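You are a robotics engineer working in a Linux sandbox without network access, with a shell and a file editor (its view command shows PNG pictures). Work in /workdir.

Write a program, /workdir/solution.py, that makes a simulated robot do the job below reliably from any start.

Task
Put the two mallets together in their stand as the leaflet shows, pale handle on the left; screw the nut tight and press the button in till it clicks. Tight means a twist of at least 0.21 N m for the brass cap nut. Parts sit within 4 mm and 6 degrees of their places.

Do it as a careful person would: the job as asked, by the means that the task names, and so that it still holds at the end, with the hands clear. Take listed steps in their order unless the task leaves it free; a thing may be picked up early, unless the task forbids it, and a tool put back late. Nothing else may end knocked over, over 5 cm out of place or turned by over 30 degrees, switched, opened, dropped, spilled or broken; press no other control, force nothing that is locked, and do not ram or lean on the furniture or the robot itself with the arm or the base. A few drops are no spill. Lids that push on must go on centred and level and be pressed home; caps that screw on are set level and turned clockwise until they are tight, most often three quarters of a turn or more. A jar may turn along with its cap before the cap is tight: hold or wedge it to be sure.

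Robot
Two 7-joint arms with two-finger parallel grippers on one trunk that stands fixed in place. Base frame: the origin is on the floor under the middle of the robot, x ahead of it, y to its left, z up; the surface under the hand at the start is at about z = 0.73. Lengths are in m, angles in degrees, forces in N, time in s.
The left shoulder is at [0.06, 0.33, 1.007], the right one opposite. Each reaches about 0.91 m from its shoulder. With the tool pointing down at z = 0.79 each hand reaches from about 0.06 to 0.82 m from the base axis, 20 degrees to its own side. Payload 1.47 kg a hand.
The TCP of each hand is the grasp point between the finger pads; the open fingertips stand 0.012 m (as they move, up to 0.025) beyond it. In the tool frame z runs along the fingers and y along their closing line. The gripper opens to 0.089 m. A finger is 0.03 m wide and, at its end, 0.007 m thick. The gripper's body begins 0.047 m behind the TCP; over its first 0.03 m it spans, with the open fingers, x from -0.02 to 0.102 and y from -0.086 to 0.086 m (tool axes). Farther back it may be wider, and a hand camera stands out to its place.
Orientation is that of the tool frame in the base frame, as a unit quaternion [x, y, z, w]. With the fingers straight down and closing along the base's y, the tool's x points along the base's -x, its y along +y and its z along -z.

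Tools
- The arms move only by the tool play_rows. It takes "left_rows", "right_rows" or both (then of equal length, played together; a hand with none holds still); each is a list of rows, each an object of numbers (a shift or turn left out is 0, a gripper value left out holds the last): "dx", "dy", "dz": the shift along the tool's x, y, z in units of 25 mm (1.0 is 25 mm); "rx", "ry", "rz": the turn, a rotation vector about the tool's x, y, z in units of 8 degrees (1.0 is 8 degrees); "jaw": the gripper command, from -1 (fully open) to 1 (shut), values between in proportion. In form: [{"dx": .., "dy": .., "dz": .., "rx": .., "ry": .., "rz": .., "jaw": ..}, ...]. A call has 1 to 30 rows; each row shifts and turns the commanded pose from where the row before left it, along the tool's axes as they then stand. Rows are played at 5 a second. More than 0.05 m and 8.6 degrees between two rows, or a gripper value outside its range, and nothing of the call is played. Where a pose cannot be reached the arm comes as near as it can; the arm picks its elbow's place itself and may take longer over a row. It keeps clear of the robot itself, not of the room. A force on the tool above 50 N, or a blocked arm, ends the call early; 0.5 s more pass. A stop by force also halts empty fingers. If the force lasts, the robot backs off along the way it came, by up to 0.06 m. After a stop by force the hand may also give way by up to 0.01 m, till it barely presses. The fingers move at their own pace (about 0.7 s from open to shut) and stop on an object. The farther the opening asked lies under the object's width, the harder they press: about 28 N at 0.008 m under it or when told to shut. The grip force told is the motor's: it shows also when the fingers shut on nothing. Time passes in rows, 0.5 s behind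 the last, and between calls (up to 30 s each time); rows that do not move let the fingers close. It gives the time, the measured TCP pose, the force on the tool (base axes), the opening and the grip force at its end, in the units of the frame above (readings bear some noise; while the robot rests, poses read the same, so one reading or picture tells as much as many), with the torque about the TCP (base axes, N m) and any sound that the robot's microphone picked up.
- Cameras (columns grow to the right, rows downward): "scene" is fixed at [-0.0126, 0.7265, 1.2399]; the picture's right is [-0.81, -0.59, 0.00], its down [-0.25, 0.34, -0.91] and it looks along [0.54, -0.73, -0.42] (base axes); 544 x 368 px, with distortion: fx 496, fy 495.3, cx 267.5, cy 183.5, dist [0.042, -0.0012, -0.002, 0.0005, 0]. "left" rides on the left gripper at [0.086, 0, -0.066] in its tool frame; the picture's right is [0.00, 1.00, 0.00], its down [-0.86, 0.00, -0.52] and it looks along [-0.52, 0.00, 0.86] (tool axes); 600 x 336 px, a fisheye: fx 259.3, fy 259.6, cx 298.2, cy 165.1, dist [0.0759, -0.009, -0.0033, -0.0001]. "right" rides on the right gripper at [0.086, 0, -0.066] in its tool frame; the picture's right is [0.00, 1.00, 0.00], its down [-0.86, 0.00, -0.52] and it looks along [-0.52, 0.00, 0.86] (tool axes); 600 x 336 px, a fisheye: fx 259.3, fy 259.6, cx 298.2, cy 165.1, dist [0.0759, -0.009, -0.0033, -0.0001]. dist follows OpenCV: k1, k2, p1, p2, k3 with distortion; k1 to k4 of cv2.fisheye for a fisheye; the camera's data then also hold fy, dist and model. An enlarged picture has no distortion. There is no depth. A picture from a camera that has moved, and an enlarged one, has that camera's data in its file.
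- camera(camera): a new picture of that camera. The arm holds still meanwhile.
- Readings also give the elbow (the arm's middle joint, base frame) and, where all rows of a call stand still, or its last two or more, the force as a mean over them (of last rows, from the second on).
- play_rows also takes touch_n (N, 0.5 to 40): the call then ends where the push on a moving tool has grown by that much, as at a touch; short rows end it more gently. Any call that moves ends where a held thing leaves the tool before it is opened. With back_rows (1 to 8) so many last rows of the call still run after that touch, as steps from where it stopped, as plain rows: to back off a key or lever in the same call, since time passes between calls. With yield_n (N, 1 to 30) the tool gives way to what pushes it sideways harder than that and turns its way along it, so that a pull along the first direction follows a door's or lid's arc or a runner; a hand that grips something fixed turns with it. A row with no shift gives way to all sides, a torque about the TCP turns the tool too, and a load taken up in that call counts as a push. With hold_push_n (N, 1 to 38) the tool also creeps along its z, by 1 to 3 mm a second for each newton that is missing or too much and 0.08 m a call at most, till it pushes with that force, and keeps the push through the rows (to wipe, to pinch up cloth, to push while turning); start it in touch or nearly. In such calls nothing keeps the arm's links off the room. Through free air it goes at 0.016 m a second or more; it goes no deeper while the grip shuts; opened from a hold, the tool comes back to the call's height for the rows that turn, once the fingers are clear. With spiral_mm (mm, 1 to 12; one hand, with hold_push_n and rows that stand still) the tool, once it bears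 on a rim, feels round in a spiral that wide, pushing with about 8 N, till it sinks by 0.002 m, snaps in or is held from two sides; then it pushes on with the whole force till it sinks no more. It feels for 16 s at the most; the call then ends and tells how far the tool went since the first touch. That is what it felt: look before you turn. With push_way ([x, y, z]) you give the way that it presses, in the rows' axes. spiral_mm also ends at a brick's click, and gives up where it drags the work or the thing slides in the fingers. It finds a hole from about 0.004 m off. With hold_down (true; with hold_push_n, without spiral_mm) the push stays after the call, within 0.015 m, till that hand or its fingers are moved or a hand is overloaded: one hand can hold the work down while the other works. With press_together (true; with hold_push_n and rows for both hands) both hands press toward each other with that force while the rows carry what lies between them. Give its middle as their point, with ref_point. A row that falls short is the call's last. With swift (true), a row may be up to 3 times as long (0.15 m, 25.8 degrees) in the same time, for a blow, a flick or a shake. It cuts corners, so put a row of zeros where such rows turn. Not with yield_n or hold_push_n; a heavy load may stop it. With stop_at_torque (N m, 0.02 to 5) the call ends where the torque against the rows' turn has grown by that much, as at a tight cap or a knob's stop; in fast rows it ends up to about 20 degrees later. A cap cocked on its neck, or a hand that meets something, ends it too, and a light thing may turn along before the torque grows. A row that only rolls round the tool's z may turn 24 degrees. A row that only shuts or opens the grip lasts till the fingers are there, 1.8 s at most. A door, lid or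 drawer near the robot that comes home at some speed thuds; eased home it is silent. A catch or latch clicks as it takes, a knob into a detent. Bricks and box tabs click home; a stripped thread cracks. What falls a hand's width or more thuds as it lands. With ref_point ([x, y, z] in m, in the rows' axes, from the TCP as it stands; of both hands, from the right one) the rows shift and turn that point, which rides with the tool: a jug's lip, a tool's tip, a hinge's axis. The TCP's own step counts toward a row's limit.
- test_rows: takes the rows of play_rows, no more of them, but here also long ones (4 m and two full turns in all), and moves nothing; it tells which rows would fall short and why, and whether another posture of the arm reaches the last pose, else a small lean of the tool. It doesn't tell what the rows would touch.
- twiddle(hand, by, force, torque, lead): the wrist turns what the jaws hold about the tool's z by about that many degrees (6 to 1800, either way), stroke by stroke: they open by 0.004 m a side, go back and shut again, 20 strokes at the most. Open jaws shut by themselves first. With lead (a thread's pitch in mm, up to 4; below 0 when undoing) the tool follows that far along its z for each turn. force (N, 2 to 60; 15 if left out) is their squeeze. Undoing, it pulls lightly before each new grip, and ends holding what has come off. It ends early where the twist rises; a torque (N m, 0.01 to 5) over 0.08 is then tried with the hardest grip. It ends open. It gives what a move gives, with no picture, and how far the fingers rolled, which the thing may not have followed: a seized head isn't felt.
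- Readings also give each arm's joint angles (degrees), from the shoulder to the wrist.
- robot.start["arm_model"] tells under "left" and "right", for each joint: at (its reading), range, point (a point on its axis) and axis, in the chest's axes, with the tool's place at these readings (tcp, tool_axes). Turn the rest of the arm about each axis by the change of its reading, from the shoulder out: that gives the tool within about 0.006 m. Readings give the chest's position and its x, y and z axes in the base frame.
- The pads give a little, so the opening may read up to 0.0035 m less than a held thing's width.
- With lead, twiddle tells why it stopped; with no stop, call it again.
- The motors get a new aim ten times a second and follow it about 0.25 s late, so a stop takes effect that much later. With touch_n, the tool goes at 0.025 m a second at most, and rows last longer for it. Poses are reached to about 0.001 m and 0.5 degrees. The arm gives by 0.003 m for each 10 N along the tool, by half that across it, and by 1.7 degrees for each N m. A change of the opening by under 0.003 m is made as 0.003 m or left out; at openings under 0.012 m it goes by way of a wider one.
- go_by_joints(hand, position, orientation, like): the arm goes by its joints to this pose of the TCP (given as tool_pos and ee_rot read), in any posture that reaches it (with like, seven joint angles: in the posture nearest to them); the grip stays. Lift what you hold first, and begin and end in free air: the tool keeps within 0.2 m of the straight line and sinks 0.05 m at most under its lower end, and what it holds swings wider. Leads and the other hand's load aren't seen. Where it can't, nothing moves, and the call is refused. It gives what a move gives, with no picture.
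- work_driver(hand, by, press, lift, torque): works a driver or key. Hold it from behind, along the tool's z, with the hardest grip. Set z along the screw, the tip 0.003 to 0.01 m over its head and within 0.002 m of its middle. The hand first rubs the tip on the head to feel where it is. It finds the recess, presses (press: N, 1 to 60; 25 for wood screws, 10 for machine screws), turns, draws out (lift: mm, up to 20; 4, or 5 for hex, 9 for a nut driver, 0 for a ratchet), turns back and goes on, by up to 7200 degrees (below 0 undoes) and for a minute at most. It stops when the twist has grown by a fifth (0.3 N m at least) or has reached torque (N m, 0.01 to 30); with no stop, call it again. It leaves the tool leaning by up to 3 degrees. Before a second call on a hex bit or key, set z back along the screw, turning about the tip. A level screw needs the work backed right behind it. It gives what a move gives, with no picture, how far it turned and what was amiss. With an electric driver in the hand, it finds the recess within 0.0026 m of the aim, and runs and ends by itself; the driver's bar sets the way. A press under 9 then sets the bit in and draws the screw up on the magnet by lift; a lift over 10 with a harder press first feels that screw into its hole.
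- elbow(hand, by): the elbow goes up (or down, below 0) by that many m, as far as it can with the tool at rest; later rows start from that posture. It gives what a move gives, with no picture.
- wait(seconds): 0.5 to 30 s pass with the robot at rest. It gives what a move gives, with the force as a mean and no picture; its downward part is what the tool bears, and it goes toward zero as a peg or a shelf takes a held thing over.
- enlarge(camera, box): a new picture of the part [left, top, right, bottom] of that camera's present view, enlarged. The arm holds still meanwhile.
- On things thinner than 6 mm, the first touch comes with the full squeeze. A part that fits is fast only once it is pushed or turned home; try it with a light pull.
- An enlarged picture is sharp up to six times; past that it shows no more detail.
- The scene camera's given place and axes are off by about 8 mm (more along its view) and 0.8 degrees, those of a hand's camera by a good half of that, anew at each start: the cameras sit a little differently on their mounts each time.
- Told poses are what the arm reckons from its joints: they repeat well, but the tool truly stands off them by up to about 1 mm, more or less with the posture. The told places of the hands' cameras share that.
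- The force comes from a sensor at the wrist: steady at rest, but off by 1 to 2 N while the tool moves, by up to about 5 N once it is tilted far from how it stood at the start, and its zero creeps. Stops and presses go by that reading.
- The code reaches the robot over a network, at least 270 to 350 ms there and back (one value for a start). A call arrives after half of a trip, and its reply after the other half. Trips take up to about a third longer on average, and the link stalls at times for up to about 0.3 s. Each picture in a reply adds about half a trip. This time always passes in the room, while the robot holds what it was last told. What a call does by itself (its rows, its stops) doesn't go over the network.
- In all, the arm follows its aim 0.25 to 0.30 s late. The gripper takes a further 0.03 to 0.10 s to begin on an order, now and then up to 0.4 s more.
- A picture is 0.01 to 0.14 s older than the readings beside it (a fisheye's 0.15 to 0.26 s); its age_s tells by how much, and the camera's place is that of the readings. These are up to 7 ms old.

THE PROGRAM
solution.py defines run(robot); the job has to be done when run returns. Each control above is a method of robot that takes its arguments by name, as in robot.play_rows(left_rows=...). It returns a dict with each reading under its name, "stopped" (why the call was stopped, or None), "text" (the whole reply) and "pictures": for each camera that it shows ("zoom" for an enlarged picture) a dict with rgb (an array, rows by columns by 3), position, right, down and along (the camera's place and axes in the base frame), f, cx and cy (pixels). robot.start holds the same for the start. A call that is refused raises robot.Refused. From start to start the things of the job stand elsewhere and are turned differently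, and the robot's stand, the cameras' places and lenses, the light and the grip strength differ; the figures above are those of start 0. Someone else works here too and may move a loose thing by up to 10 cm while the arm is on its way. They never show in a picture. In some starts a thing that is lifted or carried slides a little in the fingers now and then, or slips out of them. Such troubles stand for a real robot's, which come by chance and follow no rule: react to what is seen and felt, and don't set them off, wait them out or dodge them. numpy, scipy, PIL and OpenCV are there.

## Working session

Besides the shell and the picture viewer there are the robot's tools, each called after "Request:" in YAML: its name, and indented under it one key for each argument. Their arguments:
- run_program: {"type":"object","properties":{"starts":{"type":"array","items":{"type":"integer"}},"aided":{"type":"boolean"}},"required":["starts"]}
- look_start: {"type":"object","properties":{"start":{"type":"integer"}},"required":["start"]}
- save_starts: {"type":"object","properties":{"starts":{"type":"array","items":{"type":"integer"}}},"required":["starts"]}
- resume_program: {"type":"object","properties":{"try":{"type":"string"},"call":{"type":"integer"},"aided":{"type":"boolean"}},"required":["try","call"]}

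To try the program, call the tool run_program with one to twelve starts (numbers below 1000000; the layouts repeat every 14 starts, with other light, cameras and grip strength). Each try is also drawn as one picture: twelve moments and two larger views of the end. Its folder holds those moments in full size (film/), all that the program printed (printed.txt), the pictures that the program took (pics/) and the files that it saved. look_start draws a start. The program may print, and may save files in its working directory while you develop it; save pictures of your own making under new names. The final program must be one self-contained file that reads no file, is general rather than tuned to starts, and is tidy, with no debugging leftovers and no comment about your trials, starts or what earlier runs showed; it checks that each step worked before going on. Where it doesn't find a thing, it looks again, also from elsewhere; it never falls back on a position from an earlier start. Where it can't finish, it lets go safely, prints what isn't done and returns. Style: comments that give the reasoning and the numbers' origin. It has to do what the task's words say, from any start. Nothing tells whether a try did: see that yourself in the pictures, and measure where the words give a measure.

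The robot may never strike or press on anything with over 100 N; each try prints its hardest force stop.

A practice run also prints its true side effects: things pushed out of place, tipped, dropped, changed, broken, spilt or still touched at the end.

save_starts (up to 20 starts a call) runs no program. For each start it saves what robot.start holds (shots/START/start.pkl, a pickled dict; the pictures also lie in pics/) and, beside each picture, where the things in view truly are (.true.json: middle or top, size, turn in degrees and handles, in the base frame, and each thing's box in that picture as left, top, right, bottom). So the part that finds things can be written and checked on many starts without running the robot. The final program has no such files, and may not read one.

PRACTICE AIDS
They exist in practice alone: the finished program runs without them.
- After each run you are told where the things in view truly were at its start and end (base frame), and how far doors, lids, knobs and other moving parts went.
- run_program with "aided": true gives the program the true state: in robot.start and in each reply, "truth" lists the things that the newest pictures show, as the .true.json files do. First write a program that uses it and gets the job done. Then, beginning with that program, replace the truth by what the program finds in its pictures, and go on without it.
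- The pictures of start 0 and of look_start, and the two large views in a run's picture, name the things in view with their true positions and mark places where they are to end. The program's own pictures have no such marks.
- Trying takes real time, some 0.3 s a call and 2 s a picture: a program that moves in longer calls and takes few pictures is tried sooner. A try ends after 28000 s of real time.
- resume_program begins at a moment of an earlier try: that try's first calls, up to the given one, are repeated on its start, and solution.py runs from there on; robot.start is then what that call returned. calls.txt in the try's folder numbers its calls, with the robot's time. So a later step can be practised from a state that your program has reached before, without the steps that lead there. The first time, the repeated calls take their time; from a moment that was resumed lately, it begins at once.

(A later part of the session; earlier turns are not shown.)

```bash
cd /workdir/dev; cat p50_bench.py
```

```text
# ---------------------------------------------------------------------------
# The things on the bench: finding them, and keeping clear of them
# ---------------------------------------------------------------------------
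SURE = 0.9              # the least mark that is taken for the thing itself: say, half its colour and 40 % of its edges


def resting(shape, lie, floor=0.0):
    """The pose of a shape turned by `lie`, with its middle over the origin, on a floor that high over the table."""
    T = lie @ shift(-shape.middle)
    return shift((TABLE + floor - apply(T, shape.hull)[:, 2].min()) * Z) @ T


class Thing:
    """It looks the same after a turn by `period` about its z (0: after any). The hand keeps `berth` off it,
    and likes to keep more. `pose` is None while its place is not known."""

    def __init__(self, name, shape, period=0, berth=1.5 * MM):
        self.name, self.shape, self.period, self.berth, self.pose = name, shape, period, berth, None

    @property
    def middle(self):
        return apply(self.pose, self.shape.middle)

    def points(self):
        return apply(self.pose, self.shape.hull)

    def distance(self, points):
        return self.shape.distance(apply(inv(self.pose), points))

    def turns_matter(self, pose):
        return bool(self.period) or abs(pose[2, 2]) < 0.99

    def is_propped(self, pose):
        return False


class Part(Thing):
    """A part of a mallet. It is gripped between the two heights `zone`, where it is `width` wide (mm).
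    `tilts` are the tilts of its axis at which it can lie at rest, the usual one first. `topples` are pairs of
    a tilt at which it can be let go and the one that it then falls to, by its centre of mass."""

    def __init__(self, name, shape, zone, width, tilts, topples=(), period=0):
        super().__init__(name, shape, period)
        self.width, self.lies = width * MM, [turn(Y, tilt) for tilt in tilts]
        self.topples = [(turn(Y, a), turn(Y, b)) for a, b in topples]
        # With one side propped up on something it can rest at other tilts: steps of 16 mm of that rise, up to 50.
        step = np.degrees(8 * MM / shape.radius)
        self.tilts = np.array(tilts)
        self.propped = [turn(Y, t) for t in np.arange(step, 180, step) if 0.5 < np.abs(t - self.tilts).min() / step < 3.5]
        # A hold is a frame with y along the closing line, the half sizes (x, z) of what the pads can bear on,
        # and whether it is a slanted one: round a lying cylinder, for places at the edge of the arms' reach.
        middle, half, slants = shift(np.mean(zone) * MM * Z), np.ptp(zone) / 2 * MM, (-30, -15, 15, 30)
        if period:
            # The cross head can also lie with its bore level, and is then taken by its bored faces.
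            self.lies.append(turn(X, 90))
            self.holds = [(middle @ turn(X, roll), (half, half), False) for roll in (0, -90)]
            self.holds += [(middle @ shift(41 * MM * X) @ turn(X, roll + slant), (8 * MM, 0), True)
                           for roll in (0, -90) for slant in slants]
        else:
            self.holds = [(middle @ turn(Z, slant), (0, half), bool(slant)) for slant in (0, *slants)]

    def is_propped(self, pose):
        return np.abs(angle(pose[:3, 2], Z) - self.tilts).min() > 2


class Bench:
    # What the cameras search: the part of the table that the arms can reach.
    MIDDLE, HALF = np.array([0.64, 0.0, TABLE]), np.array([0.27, 0.58])
    CELL = 8 * MM

    def __init__(self):
        self.stand, self.block = Thing("stand", STAND, 180), Thing("fittings block", BLOCK, 180)
        # The leaflet is light, so keep well off it.
        self.leaflet = Thing("leaflet", LEAFLET, 360, 6 * MM)
        self.pale = Part("pale handle", PALE_HANDLE, (132, 164), 22, [90])
        self.brown = Part("brown handle", BROWN_HANDLE, (132, 164), 22, [90])
        self.cradles = {handle: Thing("cradle", CRADLE) for handle in (self.pale, self.brown)}
        self.ferrules = [Part(f"{which} ferrule", FERRULE, (1, 13), 32, [0, 90], [(45, 0)]) for which in ("first", "second")]
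        self.head = Part("dark head", DARK_HEAD, (38, 62), 55, [0, 86, 180])
        self.nut = Part("cap nut", NUT, (0.5, 10.5), 30, [0, 90, 180], [(45, 0), (105, 90)])
        self.cross = Part("cross head", CROSS_HEAD, (6, 40), 46, [0, 90], period=180)
        self.button = Part("button", BUTTON, (13, 22), 27.8, [0, 55, 90, 180], [(105, 90)])
        self.parts = [self.pale, self.brown, *self.ferrules, self.head, self.nut, self.cross, self.button]
        self.things = [self.stand, self.leaflet, self.block, *self.cradles.values(), *self.parts]
        # Until the table has been seen, anything up to 0.12 m high may be on it, and the leaflet at its back.
        cells = grid(self.MIDDLE, self.HALF, self.CELL)
        self.set_clutter(np.where(cells[..., 0] > 0.7, 0.27, 0.12))
        self.bare = np.zeros(cells.shape[:2], bool)
        self.let_downs = []     # (part, place) wherever a closer look did not show the part

    def known(self, but=()):
        return [t for t in self.things if t.pose is not None and t not in but]

    def holder(self, points):
        """The stand or the block, if the body with these points rests on it."""
        under = np.r_[points[:, :2].mean(0), points[:, 2].min() - 3 * MM]
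        return next((t for t in (self.stand, self.block) if t.pose is not None and t.distance(under) < 0), None)

    def front(self):
        """The x of the table's near edge, or of the nearest place that is searched."""
        return grid(self.MIDDLE, self.HALF, self.CELL)[self.bare, 0].min(initial=self.MIDDLE[0])

    # --- room
    def set_clutter(self, heights):
        """Keep the distance to the nearest unnamed thing for each cell of the space over the table."""
        taken = np.pad(heights[..., None] > np.arange(48) * self.CELL, ((10, 10), (10, 10), (0, 0)))
        self.clutter = (ndimage.distance_transform_edt(~taken) - 0.5) * self.CELL if taken.any() else np.ones(taken.shape)
        self.corner = self.MIDDLE - np.r_[(np.array(taken.shape[:2]) - 1) / 2 * self.CELL, 0]

    def to_clutter(self, points):
        cell = np.clip(np.round((points - self.corner) / self.CELL).astype(int), 0, np.array(self.clutter.shape) - 1)
        return self.clutter[tuple(np.moveaxis(cell, -1, 0))]

    def clearance(self, points, but=()):
        """How far each point is from the nearest thing on the table."""
        return np.min([self.to_clutter(points)] + [t.distance(points) for t in self.known(but)], 0)

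    def room(self, points, radii, ignore=()):
        """For each set of balls: below 0 if one comes too near to something, else up to 1 for ample room."""
        radii = np.broadcast_to(radii, points.shape[:2])
        # Fingertips are meant to come within 2 mm of the table; from all else 12 mm beyond its berth is ample.
        shares = [(points[..., 2] - radii - TABLE).min(1) / (0.5 * MM) - 1, (self.to_clutter(points) - radii).min(1) / (12 * MM)]
        # Until the stand is found, take the wall and the shelf to be as near as they can be.
        at_stand = points - (self.MIDDLE - 0.07 * X + 0.17 * Y if self.stand.pose is None else self.stand.pose[:3, 3])
        shares += [(box.distance(apply(box.back, at_stand)) - radii).min(1) / (30 * MM) for box in WALL_AND_SHELF]
        for thing in self.known(ignore):
            gap = np.sqrt(((points - thing.middle) ** 2).sum(2)) - thing.shape.radius - radii
            near = gap < thing.berth + 12 * MM
            gap[near] = thing.distance(points[near]) - radii[near]
            shares.append((gap.min(1) - thing.berth) / (12 * MM))
        worst = np.min(shares, 0)
        return np.where(worst < 0, worst, np.sqrt(np.clip(shares, 0, 1).prod(0)))

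    def map_clutter(self, views):
        """Space is empty where a camera sees the table through it. What is left over, named things apart,
        is clutter; that covers whatever else lies about."""
        cells = grid(self.MIDDLE, self.HALF, self.CELL)
        levels = cells[:, :, None] + np.arange(34)[:, None] * self.CELL * Z
        empty, other = np.zeros(levels.shape[:3], bool), np.zeros(cells.shape[:2], bool)
        for view in views:
            unnamed = view.free.copy()
            for thing in self.known():
                view.paint_out(unnamed, thing.points())
            pixels = view.project(levels)
            empty |= view.sample(view.made_of("table") * view.free, pixels) > 0.5
            other |= view.sample(unnamed, pixels[:, :, 0]) > 0.99
        # Specks of the floor can have the table's hue; the table is the one large patch.
        patches = ndimage.label(ndimage.binary_opening(empty[..., 0], np.ones((3, 3))))[0]
        self.bare = empty[..., 0] & ndimage.binary_fill_holes(patches == 1 + np.bincount(patches.ravel(), minlength=2)[1:].argmax())
        top = cv2.fillConvexPoly(np.zeros(other.shape, np.uint8), cv2.convexHull(np.argwhere(self.bare)[:, ::-1]), 1)
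        foot = ndimage.binary_opening(other & ~self.bare & ndimage.binary_erosion(top, iterations=2), np.ones((2, 2)))
        self.set_clutter(foot * np.cumprod(~empty, 2).sum(2) * self.CELL)

    # --- finding
    def is_vacant(self, thing, pose):
        return all(t.distance(apply(pose, thing.shape.middle)) > 0 for t in self.known([thing, *self.cradles.values()]))

    def can_be_at(self, thing, pose):
        """A thing is not inside another one, a raised one has its holder under it, and a propped one a prop."""
        points = apply(pose, np.vstack([thing.shape.skin(4 * MM), thing.shape.middle]))
        if thing.is_propped(pose) and self.clearance(points, [thing]).min() > 5 * MM:
            return False
        if thing not in self.cradles and points[:, 2].min() > TABLE + 4 * MM and not self.holder(points):
            return False
        # The handles lie sunk into the cradle.
        return all(t.distance(points).min() > -4 * MM for t in self.known([thing, *self.cradles.values()]))

    def match(self, thing, views, pose):
        """Fit the thing's edges, moving it over the table from `pose`. Returns the share confirmed, and its pose."""
        def move(v):
            return frame @ nudge(v) @ inv(frame)

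        # A propped part is also free to tilt, about its level y, and to rise with that.
        frame = shift(apply(pose, thing.shape.middle)) @ turn(Z, heading(pose[:3, 1]) - 90)
        rise, tilt = (1, np.degrees(3 * MM / thing.shape.radius)) if thing.is_propped(pose) else (0.1, 0.05)
        reach = 2 + thing.shape.radius / MM / 30
        v, support = fit(views, [Placed(thing.shape, pose)], move, (reach, reach, rise, 0.05, tilt, 2 if thing.turns_matter(pose) else 0.01),
                         reach * MM, self.known([thing, *self.cradles.values()]))
        return support[0], move(v) @ pose

    def examine(self, thing, views, pose, half=15 * MM):
        """Match the thing near `pose`, by colour and then by edges. Returns its mark and its pose."""
        colour, pose = search(views, thing.shape, pose, half, np.arange(-9, 10, 3) if thing.turns_matter(pose) else [0])[0]
        edges, pose = self.match(thing, views, pose)
        return mark(colour, edges), pose

    def candidates(self, thing, views, rest, turns=None, over=None):
        """Marked poses of the thing, lying as in `rest`, on the table or `over` a holder."""
        middle, half = (self.MIDDLE, self.HALF) if over is None else (over.middle, np.ptp(over.points(), axis=0)[:2] / 2)
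        if turns is None:
            turns = np.arange(0, max(thing.period or 360 * thing.turns_matter(rest), 1), 12)
        leads = [pose for score, pose in search(views, thing.shape, shift(middle * [1, 1, 0]) @ rest, half, turns, 8)
                 if score > 0.15 and self.is_vacant(thing, pose)][:3]
        if not thing.period and thing.turns_matter(rest):
            # Coarsely, a lying part looks much the same either way round.
            leads += [yawed(pose, thing.shape.middle, 180) for pose in leads]
        return [self.examine(thing, views, pose) for pose in leads]

    def adopt(self, found):
        """Give places to things from (mark, pose, thing), the best matches first, so look-alikes sort themselves out."""
        def rank(score, pose, thing):
            return 0.3 * sum(t is thing and norm(apply(pose, t.shape.middle) - p) < 20 * MM for t, p in self.let_downs) - score

        for score, pose, thing in sorted(found, key=lambda f: rank(*f)):
            if score > SURE and thing.pose is None and self.can_be_at(thing, pose):
                thing.pose = pose
                if thing in self.cradles and thing.points()[:, 2].min() > TABLE + CRADLE_RISE / 2:
                    self.cradles[thing].pose = pose

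    def find(self, thing, views, turns=None):
        """Look for a thing that stands on the table."""
        thing.pose = None
        self.adopt([(*f, thing) for f in self.candidates(thing, views, shift(TABLE * Z), turns)])

    def find_leaflet(self, views):
        """Its lowest 50 mm look alike from anywhere, and give the line on which it stands. Along that line
        it stands where its face covers the most card and the least table."""
        leads = search(views, LEAFLET_FOOT, shift(self.MIDDLE), self.HALF, np.arange(-24, 25, 4), 4)
        line = max((self.match(self.leaflet, views, pose) for _, pose in leads), key=lambda f: f[0])[1]
        poses = np.array([line @ shift(along * Y) for along in np.arange(-0.24, 0.25, 0.005)])
        face = apply(poses, LEAFLET_FACE)
        cover = sum(view.sample((view.made_of("card") - view.made_of("table")) * view.free, view.project(face)) for view in views)
        edges, pose = self.match(self.leaflet, views, poses[cover.sum(1).argmax()])
        # Seven tenths of the face are blank card; at least half of that has to have been seen.
        if cover.mean(1).max() > 0.35 and edges > 0.35:
            self.leaflet.pose = pose

    def find_parts(self, parts, views, fallen):
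        """Look afresh for the block and these parts; for the `fallen` ones in every lie."""
        earlier = {part: part.pose for part in parts if part.pose is not None}
        for part in parts:
            part.pose = None
        self.find(self.block, views)
        found = [(*self.examine(part, views, pose), part) for part, pose in earlier.items()]
        for part in parts:
            floors = [(0, None), (BLOCK_TOP, self.block), (HOLE_FLOOR, self.stand)] + [(STAND_TOP, self.stand)] * (part in fallen)
            if part in self.cradles:
                floors = [(0, None), (CRADLE_RISE, None)]
            for lie, (floor, over) in itertools.product(part.lies if part in fallen else part.lies[:1], floors):
                if over is None or over.pose is not None:
                    found += [(*f, part) for f in self.candidates(part, views, resting(part.shape, lie, floor), over=over)]
        self.adopt(found)
        for part in fallen:
            part.pose = None
            own = sorted((f for f in found if f[2] is part and self.is_vacant(part, f[1])), key=lambda f: -f[0])
            self.adopt(own + self.propped_candidates(part, views, [apply(f[1], part.shape.middle) for f in own]))

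    def propped_candidates(self, part, views, places):
        """(mark, pose, part) with the part leaning on something, at the first two places that lie apart."""
        found = []
        for place in places[:1] + [p for p in places if norm(p - places[0]) > part.shape.radius][:1]:
            leads = [search(views, part.shape, shift(place * [1, 1, 0]) @ resting(part.shape, lie), 12 * MM, np.arange(0, 360, 12))[0]
                     for lie in part.propped]
            for _, pose in sorted(leads, key=lambda f: -f[0])[:4]:
                score, pose = self.examine(part, views, pose, 5 * MM)
                # With more freedom it matches a little better, even where the part lies flat.
                found.append((score - 0.08, pose, part))
        return found

    @staticmethod
    def sighting(view, pose):
        """The stand's pose as this view alone shows it, or None. Its edges are matched from `pose` and from where
        its colour lies, and from several distances, which the colour does not tell."""
        middle, away = apply(pose, STAND.middle), unit(apply(pose, STAND.middle) - view.eye)
        coloured = (search([view], STAND, pose, 25 * MM, [0])[0][1] - pose)[:3, 3] / MM
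        v, support = max((fit([view], [Placed(STAND, pose)], lambda v: about(middle, nudge(v)), (8, 8, 8, 0.3, 0.3, 2), 3 * MM,
                              start=np.r_[off + far * away, 0, 0, 0]) for off in (0, coloured) for far in (0, -8, 8)),
                         key=lambda f: f[1][0])
        # A true match has about 0.8 of the edges in place, a false one 0.5 at the most.
        return about(middle, nudge(v)) @ pose if support[0] > 0.6 else None

    def calibrate(self, camera, views):
        """Find the camera's true place on its mount from views of the stand. Returns the stand's pose."""
        stand, marks, seen = self.stand.pose, STAND.hull[::40], {}

        def misfit(v):
            eyes = [view.told @ nudge(v[:6]) @ shift(off * MM) for view, off in zip(seen, v[12:].reshape(-1, 3))]
            pixels = [view.lens.project(apply(inv(eye) @ stand @ nudge(v[6:12]), marks)) - seen[view] for view, eye in zip(seen, eyes)]
            # The mount is off by about 5 mm and 0.5 degrees, the stand stands level on the table,
            # and each told pose is off by some 0.4 mm.
            return np.r_[np.ravel(pixels), v / np.r_[[5] * 3, [0.5] * 3, 10, 10, 0.7, 0.05, 0.05, 3, [0.4] * 3 * len(seen)]]

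        # Each view that matches makes the next guess better, so one that does not gets a second turn.
        v = np.zeros(12)
        for view in views * 2:
            view.take_mount()
            if view not in seen and (pose := self.sighting(view, stand @ nudge(v[6:12]))) is not None:
                seen[view] = view.project(apply(pose, marks))
                v = least_squares(misfit, np.r_[v, 0, 0, 0]).x
                camera.mount = nudge(v[:6])
        if len(seen) < 3:
            raise Setback("the stand's edges do not match the pictures")
        return stand @ nudge(v[6:12])


def learn_table_hue(view):
    """The commonest hue over the work area is the table's."""
    pixels = view.project(grid(Bench.MIDDLE, Bench.HALF, 4 * MM)).reshape(-1, 2)
    hues = view.sample(view.hue(), pixels)[view.sample(view.free, pixels) > 0.99]
    # It is also the least red thing there, so climb to the peak from that side.
    hue = np.median(hues[hues[:, 0] < np.percentile(hues[:, 0], 25)], 0)
    for _ in range(5):
        hue = hues[np.linalg.norm(hues - hue, axis=1) < 0.05].mean(0)
    view.camera.table_hue = hue


def overlook(arm, point, height=0.43):
    """A wide picture straight down on a point of the table, or as straight as the arm manages."""
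    options = list(itertools.product((0, 10, 20, 30, 40), (height, height - 0.05), (-20, 0, 20)))
    arm.go_to_one_of([arm.viewpoint(point, distance, arm.bearing(point), tilt, roll) for tilt, distance, roll in options],
                     np.array([tilt / 10 + (height - distance) * 10 + abs(roll) / 50 for tilt, distance, roll in options]))
    view = arm.photo()
    if arm.camera.table_hue is None:
        learn_table_hue(view)
    return view


def circle_stand(arm, bench):
    """Pictures of the stand with the camera rolled and leaning various ways: only so do its errors show."""
    point, views = bench.stand.middle, []
    options = list(itertools.product((0.27, 0.32, 0.37), range(-75, 76, 25), range(0, 51, 10), (-30, -15, 0, 15, 30)))
    # The wrist has room for a half turn toward the arm's own side only.
    for side, tilt, roll in ((-50, 30, 0), (0, 10, 90), (50, 35, 170)):
        side, roll = side * arm.outward, roll * arm.outward
        arm.go_to_one_of(
            [arm.viewpoint(point, d, arm.bearing(point) + s, t, roll + r + s) for d, s, t, r in options],
            np.array([(d - 0.27) * 15 + abs(s - side) / 30 + abs(t - tilt) / 15 + abs(r) / 25 for d, s, t, r in options]))
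        views.append(arm.photo(bench.stand.points()))
    return views
```

```bash
cd /workdir/dev; cat p60_plan.py p20_models.py
```

```text
# ---------------------------------------------------------------------------
# Choosing grasps. Costs are in one rough unit: 1 is a slight drawback, AWKWARD is worth a detour.
# ---------------------------------------------------------------------------
EVERY_YAW = np.arange(0, 360, 15)
CLEARANCE = 2 * MM      # of the fingertips over what a part stands on: twice the error of the told poses
OPENING = 14 * MM       # beyond a part's width, on the way to it and from it
HOVER = 12 * MM         # of a part's foot over what it is to go on
AWKWARD = 5.5

Plan = namedtuple("Plan", "cost arm grasp way posture")


def tip_corners(gap):
    return np.array([(x, y, fingertip(gap)) for x in (-PAD, PAD) for y in (-gap / 2 - 7 * MM, gap / 2 + 7 * MM)])


def lift_over(tool, height):
    """How far the tool has to rise for its fingertips to be at that height."""
    return max(height - apply(tool, tip_corners(30 * MM))[:, 2].min(), 0)


def alike_yaws(part, pose):
    """The turns about the vertical after which the part looks the same."""
    return (0, 180) if part.period else (0,) if part.turns_matter(pose) else EVERY_YAW


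class Seat:
    """A place for a part, with its `pose` there.

    The part meets its host `rise` above that, and is first held aside so that the `host`'s tip shows. The
    fingers stay above the part's height `floor`, and leave by way of the height `top`. Where it has to be
    `exact`, slanted holds are not good enough."""

    def __init__(self, part, pose, rise=0.0, host=None, floor=None, top=0.0, exact=False, coaxial=False):
        heights = apply(pose, part.shape.hull)[:, 2]
        self.part, self.pose, self.rise, self.host, self.exact, self.coaxial = part, pose, rise, host, exact, coaxial
        self.floor, self.top = heights.min() if floor is None else pose[2, 3] + floor, max(heights.max(), top)
        self.goals = np.array([yawed(pose, part.shape.middle, yaw) for yaw in alike_yaws(part, pose)])

    def ways(self, grasp):
        """For each yaw the tool's poses: looking, over the seat, half way down, at the seat, and clear again."""
        tools = self.goals @ grasp
        ways = np.repeat(tools[:, None], 5, 1)
        ways[..., 2, 3] += np.r_[np.array([1, 1, 0.5, 0]) * (self.rise + HOVER), lift_over(tools[0], self.top + 5 * MM)]
        if self.host is not None:
            # What lies toward the camera's side of the load is not hidden by the fingers. Go back from there
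            # until the load does not hide it either, with 8 mm to spare.
            ahead = unit((tools[:, :3, 0] + tools[:, :3, 2] * np.sign(tools[:, 2:3, 0])) * [1, 1, 0])
            asides = self.part.shape.hull[:, 0].max() + np.arange(22, 100, 10) * MM
            hidden = blocked(self.host + np.outer(asides - 19 * MM, ahead[0]), apply(ways[0, 0], EYE),
                             self.part.shape, ways[0, 0] @ inv(grasp), 0)
            ways[:, 0, :3, 3] -= asides[hidden.argmin()] * ahead
        return ways


class Spot(Seat):
    """A place on the table, where a part let go as in `lie` comes to rest as in `rest`. It is planned 6 mm
    high: where the fingertips reach the table first, the part drops that little."""

    def __init__(self, part, place, lie, rest):
        super().__init__(part, place @ resting(part.shape, lie, 6 * MM))
        self.floor, self.rest = TABLE, place @ resting(part.shape, rest)


def grasps(part, start, floor, seat):
    """Grasps (cost, the tool in the part's frame) with which the part can be taken from `start`, where the
    fingers have to stay above the height `floor`, and be put at the seat."""
    ups = np.array([start[2, :3], seat.pose[2, :3]])
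    floors = np.array([floor - start[2, 3], seat.floor - seat.pose[2, 3]]) + CLEARANCE
    tip, (skin, berths) = fingertip(part.width), hand_skin(round(part.width / MM) + 1)
    corners = np.vstack([tip_corners(part.width), tip_corners(part.width + OPENING)])
    # Where the middle of the hold may lie between the pads.
    spots = np.array([(x, 0, z) for x in np.arange(-14, 15) * MM for z in tip - np.arange(-2, 32) * MM])
    found = []
    # The pads give enough to turn a nut with the tool a few degrees off its axis; each degree adds 4 mm of reach.
    pitches = (0, 2, 4, 6) if seat.coaxial else range(-60, 181, 15)
    for (frame, half, slanted), pitch, roll in itertools.product(part.holds, pitches, (0, 180)):
        R = (frame @ leaning(0, pitch) @ turn(Z, roll))[:3, :3]
        tilts, askew = np.array([angle(-R[:, 2], up) for up in ups]), np.abs(ups @ R[:, 1])
        if slanted:
            possible = not seat.exact and 0.1 < askew[0] and askew.max() < 0.55
        else:
            # Negative pitches would only repeat the others, turned by half a turn.
            possible = pitch >= 0 and askew.max() < 0.3
        if not possible or tilts[0] > 70 or tilts[1] > 92 or (seat.coaxial and tilts[1] > 12):
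            continue
        # A grip is the better, the more of the hold lies well inside the pads, which are 36 mm long.
        bearing = grid(np.zeros(3), half, 2 * MM).reshape(-1, 3)[:, [0, 2, 1]] @ frame[:3, :3].T @ R
        x, _, z = np.moveaxis(spots[:, None] + bearing, -1, 0)
        hold = np.clip(np.min([PAD - np.abs(x), tip - z, z - tip + 36 * MM], 0) / (8 * MM), 0, 1).mean(1)
        origins = frame[:3, 3] - spots @ R.T
        hold[(origins @ ups.T + (corners @ R.T @ ups.T).min(0) < floors).any(1)] = -1
        if seat.coaxial:
            hold[np.abs(spots[:, 0]) > 0.5 * MM] = -1
        # With the camera underneath, the pictures are taken at a grazing angle.
        cost = 2 * max(0, -(ups @ R[:, 0]).min()) + (tilts[0] / 50) ** 2 + 1.5 * slanted + 2 * askew[0]
        cost += seat.coaxial * pitch ** 2 / 4
        # Where room is short, a grip near one edge of the pads may still be possible.
        chosen = {}
        for side in (0, 1, -1):
            liking = hold - 2 * np.abs(spots[:, 0]) + 2 * spots[:, 2] + side * 30 * spots[:, 0]
            while hold[i := liking.argmax()] > 0.12 and liking[i] > -1 and i not in chosen:
                grasp = shift(origins[i])
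                grasp[:3, :3] = R
                if min((apply(T @ grasp, skin)[:, 2] - berths).min() for T in (start, seat.pose)) < TABLE:
                    break
                if (part.shape.distance(apply(grasp, skin)) > 1.5 * berths - 0.5 * MM).all():
                    chosen[i] = (cost + 3 * (1 - hold[i]) + 0.8 * abs(side), grasp)
                else:
                    # The part would touch the hand itself: try 4 mm nearer the tips.
                    liking[spots[:, 2] < spots[i, 2] + 4 * MM] = -2
        found += chosen.values()
    return sorted(found, key=lambda f: f[0])


def best_way(arm, ways, gap, extra=0.0, ignore=(), beside=None):
    """The way that suits the arm best and leaves the hand room: (cost, index, posture at its start)."""
    q, costs = arm.postures(ways, beside)
    costs = costs + extra
    alive = np.flatnonzero(np.isfinite(costs))
    if len(alive):
        room = arm.hand_room(ways[alive].reshape(-1, 4, 4), gap, ignore=ignore).reshape(len(alive), -1).min(1)
        costs[alive] = np.where(room < 0, np.inf, costs[alive] + 2 * (1 - room))
    return costs.min(), costs.argmin(), q[costs.argmin()]


def best_placing(arm, seat, grasp, extra=0.0, beside=None):
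    """As best_way, for a seat; the load needs room too where it is held aside."""
    part, ways = seat.part, seat.ways(grasp)
    free = arm.bench.room(apply(ways[:, 0] @ inv(grasp), part.shape.hull), 0, [part]) >= 0
    return best_way(arm, ways, part.width + OPENING, np.where(free, extra, np.inf), [part], beside)


def takings(arms, start, seat):
    """Plans to take the seat's part from the pose `start`, with grasps that suit the seat, the best grasps first."""
    bench, part = arms[0].bench, seat.part
    points = apply(start, part.shape.hull)
    holder = bench.holder(points)
    # The fingers' height over the block is seen to by grasps().
    ignore = [part, holder] if holder is bench.block else [part]
    for (cost, grasp), arm in itertools.product(grasps(part, start, points[:, 2].min() if holder else TABLE, seat), arms):
        # The fingers come straight down, from so high that the camera has the whole part in view.
        tools = np.array([yawed(start, part.shape.middle, yaw) @ grasp for yaw in alike_yaws(part, start)])
        ways = np.repeat(tools[:, None], 4, 1)
        ways[..., 2, 3] += np.array([1, 0.6, 0.3, 0]) * max(60 * MM, lift_over(tools[0], points[:, 2].max() + 25 * MM))
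        taking, i, posture = best_way(arm, ways, part.width + OPENING, ignore=ignore)
        if np.isfinite(taking):
            yield Plan(cost + taking, arm, grasp, ways[i], posture)


def best_plan(plans, seat, enough=6):
    """The best of the first few plans that also get the part to the seat; one of infinite cost if none does."""
    whole = (plan._replace(cost=plan.cost + best_placing(plan.arm, seat, plan.grasp)[0]) for plan in plans)
    return min(itertools.islice((plan for plan in whole if np.isfinite(plan.cost)), enough),
               key=lambda plan: plan.cost, default=Plan(np.inf, None, None, None, None))


def free_spots(bench, arms, part, count=4):
    """Bare places on the table, the roomiest and the handiest for both arms first."""
    cells = grid(bench.MIDDLE, bench.HALF, bench.CELL)
    room = bench.clearance(cells + 10 * MM * Z, [part])
    bare = ndimage.distance_transform_edt(np.pad(bench.bare, 1))[1:-1, 1:-1] * bench.CELL
    # A tool that points straight down reaches 0.7 m from the shoulder; near the stand or behind it, it is hemmed in.
    reach = np.max([np.linalg.norm((cells - arm.chain.points[0])[..., :2], axis=2) for arm in arms], 0)
    cost = (2 * np.maximum(part.shape.radius + 0.05 - np.minimum(room, bare), 0) + np.maximum(reach - 0.62, 0)
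            + np.maximum(0.1 - bench.stand.distance(cells), 0) + 0.3 * (cells[..., 0] > bench.stand.middle[0]))
    # What topples or rolls should have 0.1 m to go to the table's edge.
    cost += 1.5 * np.maximum(bench.front() + 0.1 - cells[..., 0], 0)
    cost[np.minimum(room, bare) < part.shape.radius + 12 * MM] = np.inf
    spots = []
    while len(spots) < count and np.isfinite(cost.min()):
        spots.append(cells[np.unravel_index(cost.argmin(), cost.shape)] * [1, 1, 0])
        cost[np.linalg.norm((cells - spots[-1])[..., :2], axis=2) < 0.05] = np.inf
    return spots


# ---------------------------------------------------------------------------
# The kit and the hand. Sizes are in mm, measured in enlarged pictures.
# ---------------------------------------------------------------------------
TABLE = 0.73            # given height of the surface
HOLE_FLOOR, STAND_TOP, HOLE_SPACING = 7.6 * MM, 50 * MM, 120 * MM
BLOCK_TOP, CRADLE_RISE = 20 * MM, 11.5 * MM


def bore(radius, foot, top, chamfer, frame=np.eye(4)):
    """A hole from `foot` to `top`, with a chamfered mouth."""
    return Turned([(0, foot), (radius, foot), (radius, top - chamfer), (radius + chamfer, top),
                   (radius + chamfer, top + 1), (0, top + 1)], frame=frame, hole=True)


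def handle(length, stuff):
    return Turned([(0, 0), (11, 0), (15.2, 2.1), (16, 5.6), (16, 48), (15.4, 60), (13.7, 72), (12.4, 82), (12.1, 89),
                   (12.6, 96), (13.9, 103.5), (16, 109.5), (16, 120), (11, 120), (11, length - 0.8),
                   (10.2, length), (0, length)], stuff)


def cheek(side):
    """One of the cross head's two round ends."""
    return Turned([(0, 19.8), (19, 19.8), (17.4, 23.5), (22.4, 32.5), (22.4, 49.2), (20.5, 53.1), (0, 53.1)],
                  "pale", shift(23 * MM * Z) @ turn(Y, 90 * side))


STAND = Shape(Box((-35, -105, 7.6), (35, 105, 50), "brown"), Box((-39.8, -129.7, 0), (39.8, 129.7, 7.6), "pale"),
              *[bore(16.5, 7.6, 50, 1.8, shift(side * HOLE_SPACING / 2 * Y)) for side in (1, -1)])
# The leaflet's origin is the middle of its lower edge; it leans back along x, on a strut.
LEAFLET = Shape(Box((0, -210, 0), (25, 210, 297), "card", turn(Y, 27)))
LEAFLET_FOOT = Shape(Box((0, -210, 0), (2, 210, 50), "card", turn(Y, 27)))
LEAFLET_FACE = apply(turn(Y, 27), [(0, y * MM, z * MM) for y in range(-205, 210, 10) for z in range(5, 120, 10)])
# The wall behind the bench, the shelf on it with its load, and the shelf's brackets, all from the stand's foot
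# and with 15 mm to spare.
WALL_AND_SHELF = [Box((345, -2000, 0), (900, 2000, 2000)), Box((60, -2000, 490), (400, -180, 620)),
                  Box((200, -2000, 390), (400, -280, 500))]
BLOCK = Shape(Box((-95, -30, 0), (95, 30, 20), "pale"))
# The half of the cradle that lies under one handle, in that handle's frame.
CRADLE = Shape(Box((5, -36, 20), (27, 36, 120)))
PALE_HANDLE = Shape(handle(208, "pale"), Turned([(0, 208), (3.9, 208), (3.9, 218), (0, 218)]))
BROWN_HANDLE = Shape(handle(180, "brown"), bore(5.2, 165, 180, 0.8))
FERRULE = Shape(Turned([(0, 0), (15.2, 0), (16, 0.8), (16, 13.2), (15.2, 14), (0, 14)], "brass"), bore(11.2, -1, 14, 1))
DARK_HEAD = Shape(Turned([(0, 0), (20.8, 0), (22.8, 3), (27.5, 68.4), (26.5, 73), (20, 74.3), (12, 75), (0, 75)], "dark"),
                  bore(11.2, -1, 75, 0.8))
CROSS_HEAD = Shape(Box((-19.8, -23, 0), (19.8, 23, 46), "pale"), cheek(1), cheek(-1), bore(11.2, -1, 46, 0.8))
NUT = Shape(Turned([(0, 0), (15, 0), (15, 10.5), (12.7, 12.3), (10.5, 13.9), (7.5, 15.5), (3.7, 16.7), (0, 17.1)], "brass"))
BUTTON = Shape(Turned([(0, 0), (4.9, 0), (4.9, 13), (13.9, 13), (13.9, 21.3), (13.2, 22.8), (11.4, 24), (6.9, 24.7), (0, 25)],
                      "dark"))

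FULL_GAP = 0.089
EYE = np.array([0.086, 0, -0.066])      # the hand camera's given place in the tool frame
PAD = 16 * MM           # half the width of a finger


def fingertip(gap):
    """How far the tips stand beyond the TCP: they swing on 54.6 mm links, farthest out at a gap of 17 mm."""
    return 25.5 * MM - 54.6 * MM + np.sqrt((54.6 * MM) ** 2 - (gap / 2 - 8.5 * MM) ** 2)


def finger_bodies(gap):
    """Each finger's tip, its pad and its three links, in the tool frame."""
    h, tip = gap / 2 / MM, fingertip(gap) / MM
    knuckle, elbow = np.array([0, h + 9, tip - 44]), np.array([0, 45 + 0.74 * h, -38 - 0.93 * h])
    links = ((knuckle, elbow, 16), (elbow, np.array([0, 35, -85]), 8), (knuckle, np.array([0, 15, -66]), 14))
    bodies = []
    for side in (np.eye(4), turn(Z, 180)):
        bodies += [Box((-16, h, tip - 9), (16, h + 7, tip), frame=side),
                   Box((-16, h, tip - 46), (16, h + 14, tip - 9), frame=side)]
        bodies += [Box((-width, -8, -5), (width, 8, norm(b - a) + 5), frame=side @ shift(a * MM) @ align(Z, b - a))
                   for a, b, width in links]
    return bodies


def palm_bodies():
    """The gripper's body, its flange, its plug box, the hand camera and the camera's bracket."""
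    return [Box((-22, -50, -100), (22, 50, -46)), Box((-38, -50, -185), (38, 50, -100)),
            Box((-58, -20, -120), (-22, 20, -82)), Box((74, -18, -102), (110, 18, -66)),
            Box((30, -12, -135), (92, 12, -95))]


@functools.cache
def hand_skin(gap_mm):
    """Points on the hand, and how far off each is to be kept: the palm's are coarse, and its form less sure."""
    fingers, palm = Shape(*finger_bodies(gap_mm * MM)).skin(9 * MM), Shape(*palm_bodies()).skin(18 * MM)
    return np.vstack([fingers, palm]), np.repeat([0, 4 * MM], [len(fingers), len(palm)])
```

```bash
cd /workdir/dev; cat d_log.py d_drop.py; cat ../lg.sh; cat sub.py
```

```text
# ---- development logging (not part of the final program)
import pickle, time, traceback, sys
np.set_printoptions(precision=4, suppress=True, linewidth=170)
LOG = open('log.txt', 'w'); REC = []; TRUTH = {}; CALLS = [0]; NOW = [0.0]
def L(*a):
    print(f'[{CALLS[0]} {NOW[0]:.0f}s cpu{time.process_time():.0f}]', *a, file=LOG, flush=True)
_print = print
class Proxy:
    def __init__(self, robot):
        self._r = robot; self.start = robot.start; self.Refused = robot.Refused
    def __getattr__(self, name):
        f = getattr(self._r, name)
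        def call(**k):
            try:
                r = f(**k)
            except self.Refused as e:
                L('  REFUSED', name, str(e)[:300], {x: np.round(v, 3).tolist() for x, v in k.items() if x in ('position', 'orientation', 'like')}, [np.round(np.degrees(a.q)) for a in JOB[0].arms]); raise
            CALLS[0] += 1; NOW[0] = r.get('time_s', NOW[0])
            tl = r.get('truth', []) or []
            for t in tl:
                TRUTH[t['name']] = [u for u in tl if u['name'] == t['name']]
            side = k.get('hand') or k.get('camera') or ('left' if 'left_rows' in k else 'right')
            a = {x: (len(v) if x.endswith('rows') else v) for x, v in k.items() if x not in ('position', 'orientation', 'like', 'hand', 'camera', 'push_way')}
            if side + '_tool_pos' in r:
                if r.get('heard') or 'left the tool' in (r.get('stopped') or ''): L('   EVENT', name, side, np.array(r[side + '_tool_pos']), r.get('heard'), (r.get('stopped') or '')[:70])
                L('  ', name, side, a, np.array(r[side + '_tool_pos']), (np.round(r[side + '_joint angles']), *(['DEVIATES', np.round(k['like'])] if np.abs(np.subtract(k['like'], r[side + '_joint angles'])).max() > 25 else [])) if name == 'go_by_joints' else '', 'F', r.get(side + '_wrist_force'), 'M', r.get(side + '_moment'), 'gap', r.get(side + '_finger_gap'), r.get(side + '_gripper_force'), (r.get('stopped') or '')[:110], r.get('heard') or '', r.get('fingers rolled') or '')
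            else:
                L('  ', name, side, a)
            return r
        return call
_vi = View.__init__
def _init(self, picture, camera, tool, gap):
    _vi(self, picture, camera, tool, gap); self.n = len(REC)
    REC.append(dict(pic=picture, tool=tool, gap=gap, side=camera.side, mount=camera.mount, hue=camera.table_hue, call=CALLS[0], truth=dict(TRUTH),
                    poses={t.name: t.pose for t in JOB[0].bench.things} if JOB else None,
                    load={a.side: (a.load.name, a.load_pose) for a in JOB[0].arms if a.load} if JOB else None))
View.__init__ = _init
_ai = Arm.__init__
def _init2(self, robot, side, *a):
    _ai(self, robot, side, *a); self.camera.side = side
Arm.__init__ = _init2
JOB = []; LASTVIEW = [None]
_photo = Arm.photo
def _ph(self, *a, **k):
    LASTVIEW[0] = _photo(self, *a, **k); return LASTVIEW[0]
Arm.photo = _ph
def overlay(tag, things):
    view = LASTVIEW[0]
    im = np.ascontiguousarray(np.asarray(REC[view.n]['pic']['rgb'])[..., ::-1].astype(np.uint8))
    for t in things:
        if t.pose is None: continue
        p, _ = t.shape.edges(apply(inv(t.pose), view.eye), 4 / view.scale(apply(t.pose, t.shape.middle))); P = apply(t.pose, p); P = P[view.sees(P, [o for o in things if o is not t and o.pose is not None])]
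        for u in np.round(view.project(P)).astype(int):
            if 0 <= u[0] < im.shape[1] and 0 <= u[1] < im.shape[0]: im[u[1], u[0]] = (0, 255, 0)
    cv2.putText(im, f'{CALLS[0]} {tag}', (5, 20), 0, 0.6, (255, 255, 255), 2)
    cv2.imwrite(f'ov{CALLS[0]:04d}.png', im)
_fit = fit; FITS = []
def fit(*a, **k):
    r = _fit(*a, **k); FITS.append(r); return r
_mark = mark; MARK = [None]
def mark(c, e):
    MARK[0] = f'mark {_mark(c, e):.2f} (c{c:.2f} e{e:.2f})'; return _mark(c, e)
TN = {'pale handle': 'pale studded handle', 'brown handle': 'brown bored handle', 'dark head': 'dark tapered head', 'cross head': 'pale cross head', 'cap nut': 'brass cap nut', 'button': 'dark wooden button'}
def tr(name, mid):
    c = [t for n, ts in TRUTH.items() for t in ts if 'centre' in t and (n == TN.get(name, name) or ('ferrule' in name and 'ferrule' in n))]
    if not c: return ''
    t = min(c, key=lambda t: norm(np.array(t['centre']) - mid))
    return f" truth-err {np.round((mid - np.array(t['centre'])) * 1000, 1)} tilt {t.get('tilt')}"
def desc(x):
    if isinstance(x, Step): return x.part.name
    if isinstance(x, Thing): return x.name
    if isinstance(x, Arm): return x.side
    if isinstance(x, Seat): return f'seat({x.part.name} {x.pose[:3, 3]})'
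    if isinstance(x, Plan): return f'plan({x.cost:.2f} {x.arm and x.arm.side} tilt {x.way is not None and round(angle(x.way[-1][:3, 2], -Z))} at {x.grasp is not None and np.round(inv(x.grasp)[:3, 3] * 1000, 1)})'
    if isinstance(x, np.ndarray): return str(x[:3, 3]) if x.shape == (4, 4) else str(x.shape if x.size > 8 else x)
    if isinstance(x, (tuple, list)): return '(' + ', '.join(map(desc, x[:6])) + ')'
    if isinstance(x, float): return f'{x:.4f}'
    return str(x)[:40]
def dump():
    j = JOB[0]; b = j.bench; ix = lambda t: b.things.index(t)
    pickle.dump(dict(poses=[t.pose for t in b.things], clutter=b.clutter.astype(np.float16), corner=b.corner, bare=b.bare, readings=dict((k, v) for k, v in j.left.readings.items() if k.startswith(('left_', 'right_'))),
                     load=[(a.load and ix(a.load), a.load_pose, a.origin, a.camera.mount, a.camera.table_hue) for a in j.arms], mounted=[ix(t) for t in j.mounted], done=[ix(t) for t in j.done],
                     leans=list(j.leans.values()), travel=TRAVEL[-1:], stocks=j.stocks), open(f'dbg{CALLS[0]:04d}.pkl', 'wb'))
TRAVEL = []; _route = Arm.route
def _rt(self, goal, shunned, count, spare):
    t = time.process_time(); TRAVEL.append((self.side, goal)); r = _route(self, goal, shunned, count, spare)
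    if r is None or time.process_time() - t > 3: L('   ROUTE', self.side, np.round(np.degrees(self.q)), np.round(np.degrees(goal)), count, spare, r is not None and len(r), f'{time.process_time() - t:.1f}s')
    return r
Arm.route = _rt
def traced(cls, name):
    f = getattr(cls, name)
    def g(self, *a, **k):
        L('>', name, *map(desc, a)); FITS.clear()
        try:
            r = f(self, *a, **k)
        except Setback as e:
            if not hasattr(e, 'logged'): L('< SETBACK', name, e); e.logged = 1; dump()
            if name == 'measure_load': L('   fits', MARK[0], np.round(max(FITS, key=lambda f: f[1][0])[0], 1)); overlay('FAILED load', [Placed(a[0].load.shape, a[0].pose @ a[0].load_pose)])
            raise
        if name == 'measure_load':
            v, s = max(FITS, key=lambda f: f[1][0]); P = a[0].pose @ a[0].load_pose
            L('   LOAD', a[0].load.name, MARK[0], np.round(v, 1), len(FITS), tr(a[0].load.name, apply(P, a[0].load.shape.middle))); overlay(f'load {s[0]:.2f}', [Placed(a[0].load.shape, P)])
        elif name == 'measure_stack':
            v, s = max(FITS[:9], key=lambda f: f[1].sum() + f[1][-1] - np.maximum(np.abs(f[0][:3]) - 4, 0).sum()); st = [x.part for x in self.stack(a[1])]
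            L('   STACK', a[1].name, r, MARK[0], np.round(v, 1), np.round(s, 2), FITS[9:] and np.round(max(FITS[9:], key=lambda f: f[1][0])[0], 1), 'lean', np.round(np.degrees(a[1].pose[:2, 2]), 2), tr(st[-1].name, st[-1].middle) if st else ''); overlay(f'stack {np.round(s, 2)}', st + ([Placed(a[0].load.shape, a[0].pose @ a[0].load_pose)] if a[0].load else []))
        elif name in ('take_stock', 'survey'):
            for t in self.bench.things: L('   ', t.name, t.pose is not None and (t.middle, round(heading(t.pose[:3, 0])), round(angle(t.pose[:3, 2], Z)), tr(t.name, t.middle)))
        elif r is not None: L('<', name, desc(r))
        return r
    setattr(cls, name, g)
for _n in dir(Job):
    if not _n.startswith('_') and _n not in ('straight', 'stack', 'on_axis', 'seat', 'check_hold', 'as_before', 'run', 'holds', 'to_do', 'is_home', 'mount', 'stop_steadying', 'let_go') and callable(getattr(Job, _n)) and not getattr(getattr(Job, _n), 'quiet', 0): traced(Job, _n)
_ex = Bench.examine
def _examine(self, thing, views, pose, *a):
    r = _ex(self, thing, views, pose, *a)
    if len(views) == 1 and isinstance(thing, Part):
        L('   EXAMINE', thing.name, MARK[0], 'moved', np.round((apply(r[1], thing.shape.middle) - apply(pose, thing.shape.middle)) * 1000, 1), tr(thing.name, apply(r[1], thing.shape.middle))); overlay(f'examine {r[0]:.2f}', [Placed(thing.shape, r[1])])
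    return r
Bench.examine = _examine
_ad = Bench.adopt
def _adopt(self, found):
    _ad(self, found)
    L('   MARKS', [(t.name, float(round(m, 2)), t.pose is p) for m, p, t in sorted(found, key=lambda f: -f[0]) if m > 0.7])
Bench.adopt = _adopt
_ji = Job.__init__
def _jinit(self, robot):
    _ji(self, robot); JOB.append(self)
Job.__init__ = _jinit
_run = run
def run(robot):
    try:
        _run(Proxy(robot))
    except Exception:
        L(traceback.format_exc()); print(traceback.format_exc()[-600:])
    finally:
        L('end'); print('calls', CALLS[0], 'time', NOW[0], 'cpu', round(time.process_time()))
        pickle.dump(dict(rec=REC, start=robot.start), open('rec.pkl', 'wb'))

# ---- development: let go of the load at random moments, to exercise the recovery
DROPS = Counter(); RNG = []
def _maybe(arm):
    if not RNG: RNG.append(np.random.default_rng(int(abs(arm.robot.start['left_tool_pos'][0]) * 1e6) + 7))
    if arm.load and arm.pose[2, 3] > 0.8 and DROPS[arm.load.name] < 1 and sum(DROPS.values()) < 5 and RNG[0].random() < {'dark head': .2, 'cross head': .2, 'pale handle': .15, 'brown handle': .15}.get(arm.load.name, .08):
        part, arm.load = arm.load, None; DROPS[part.name] += 1
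        L('   EVENT INJECTED', part.name, apply(arm.pose @ arm.load_pose, part.shape.middle))
        arm.grip(part.width + 12 * MM); arm.call('wait', seconds=1)
        raise Setback(f'(injected) the {part.name} slipped')
def _wrap(name):
    f = getattr(Arm, name)
    def g(self, *a, **k):
        r = f(self, *a, **k)
        if not k: _maybe(self)
        return r
    setattr(Arm, name, g)
_wrap('swing'); _wrap('follow')
#!/bin/bash
# lg.sh run : the log without single calls
d=/workdir/runs/$1; grep -v "\]    \(go_by_joints\|enlarge\|play_rows\|wait\|MARKS\)" $d/log.txt | grep -v "False$\|> \(measure_\|present\|reach_for\|bring\|leave\|prepare\|lower\|take \|withdraw\|free_hands\|attempt\)\|< \(present\|reach_for\)\|\] *\(cradle\|stand\|leaflet\) " | sed 's/np.float64//g; s/array//g; s/ cpu[0-9]*//; s/functools.*//; s/truth-err/err/; s/  */ /g' | cut -c1-${2:-200}
def sub(f, a, b, n=1):
    s=open(f).read(); assert s.count(a)>=1, (f,a); open(f,'w').write(s.replace(a,b) if n==0 else s.replace(a,b,n))
def between(f, a, b, new):
    s=open(f).read(); i=s.index(a); j=s.index(b,i); open(f,'w').write(s[:i]+new+s[j:])
```

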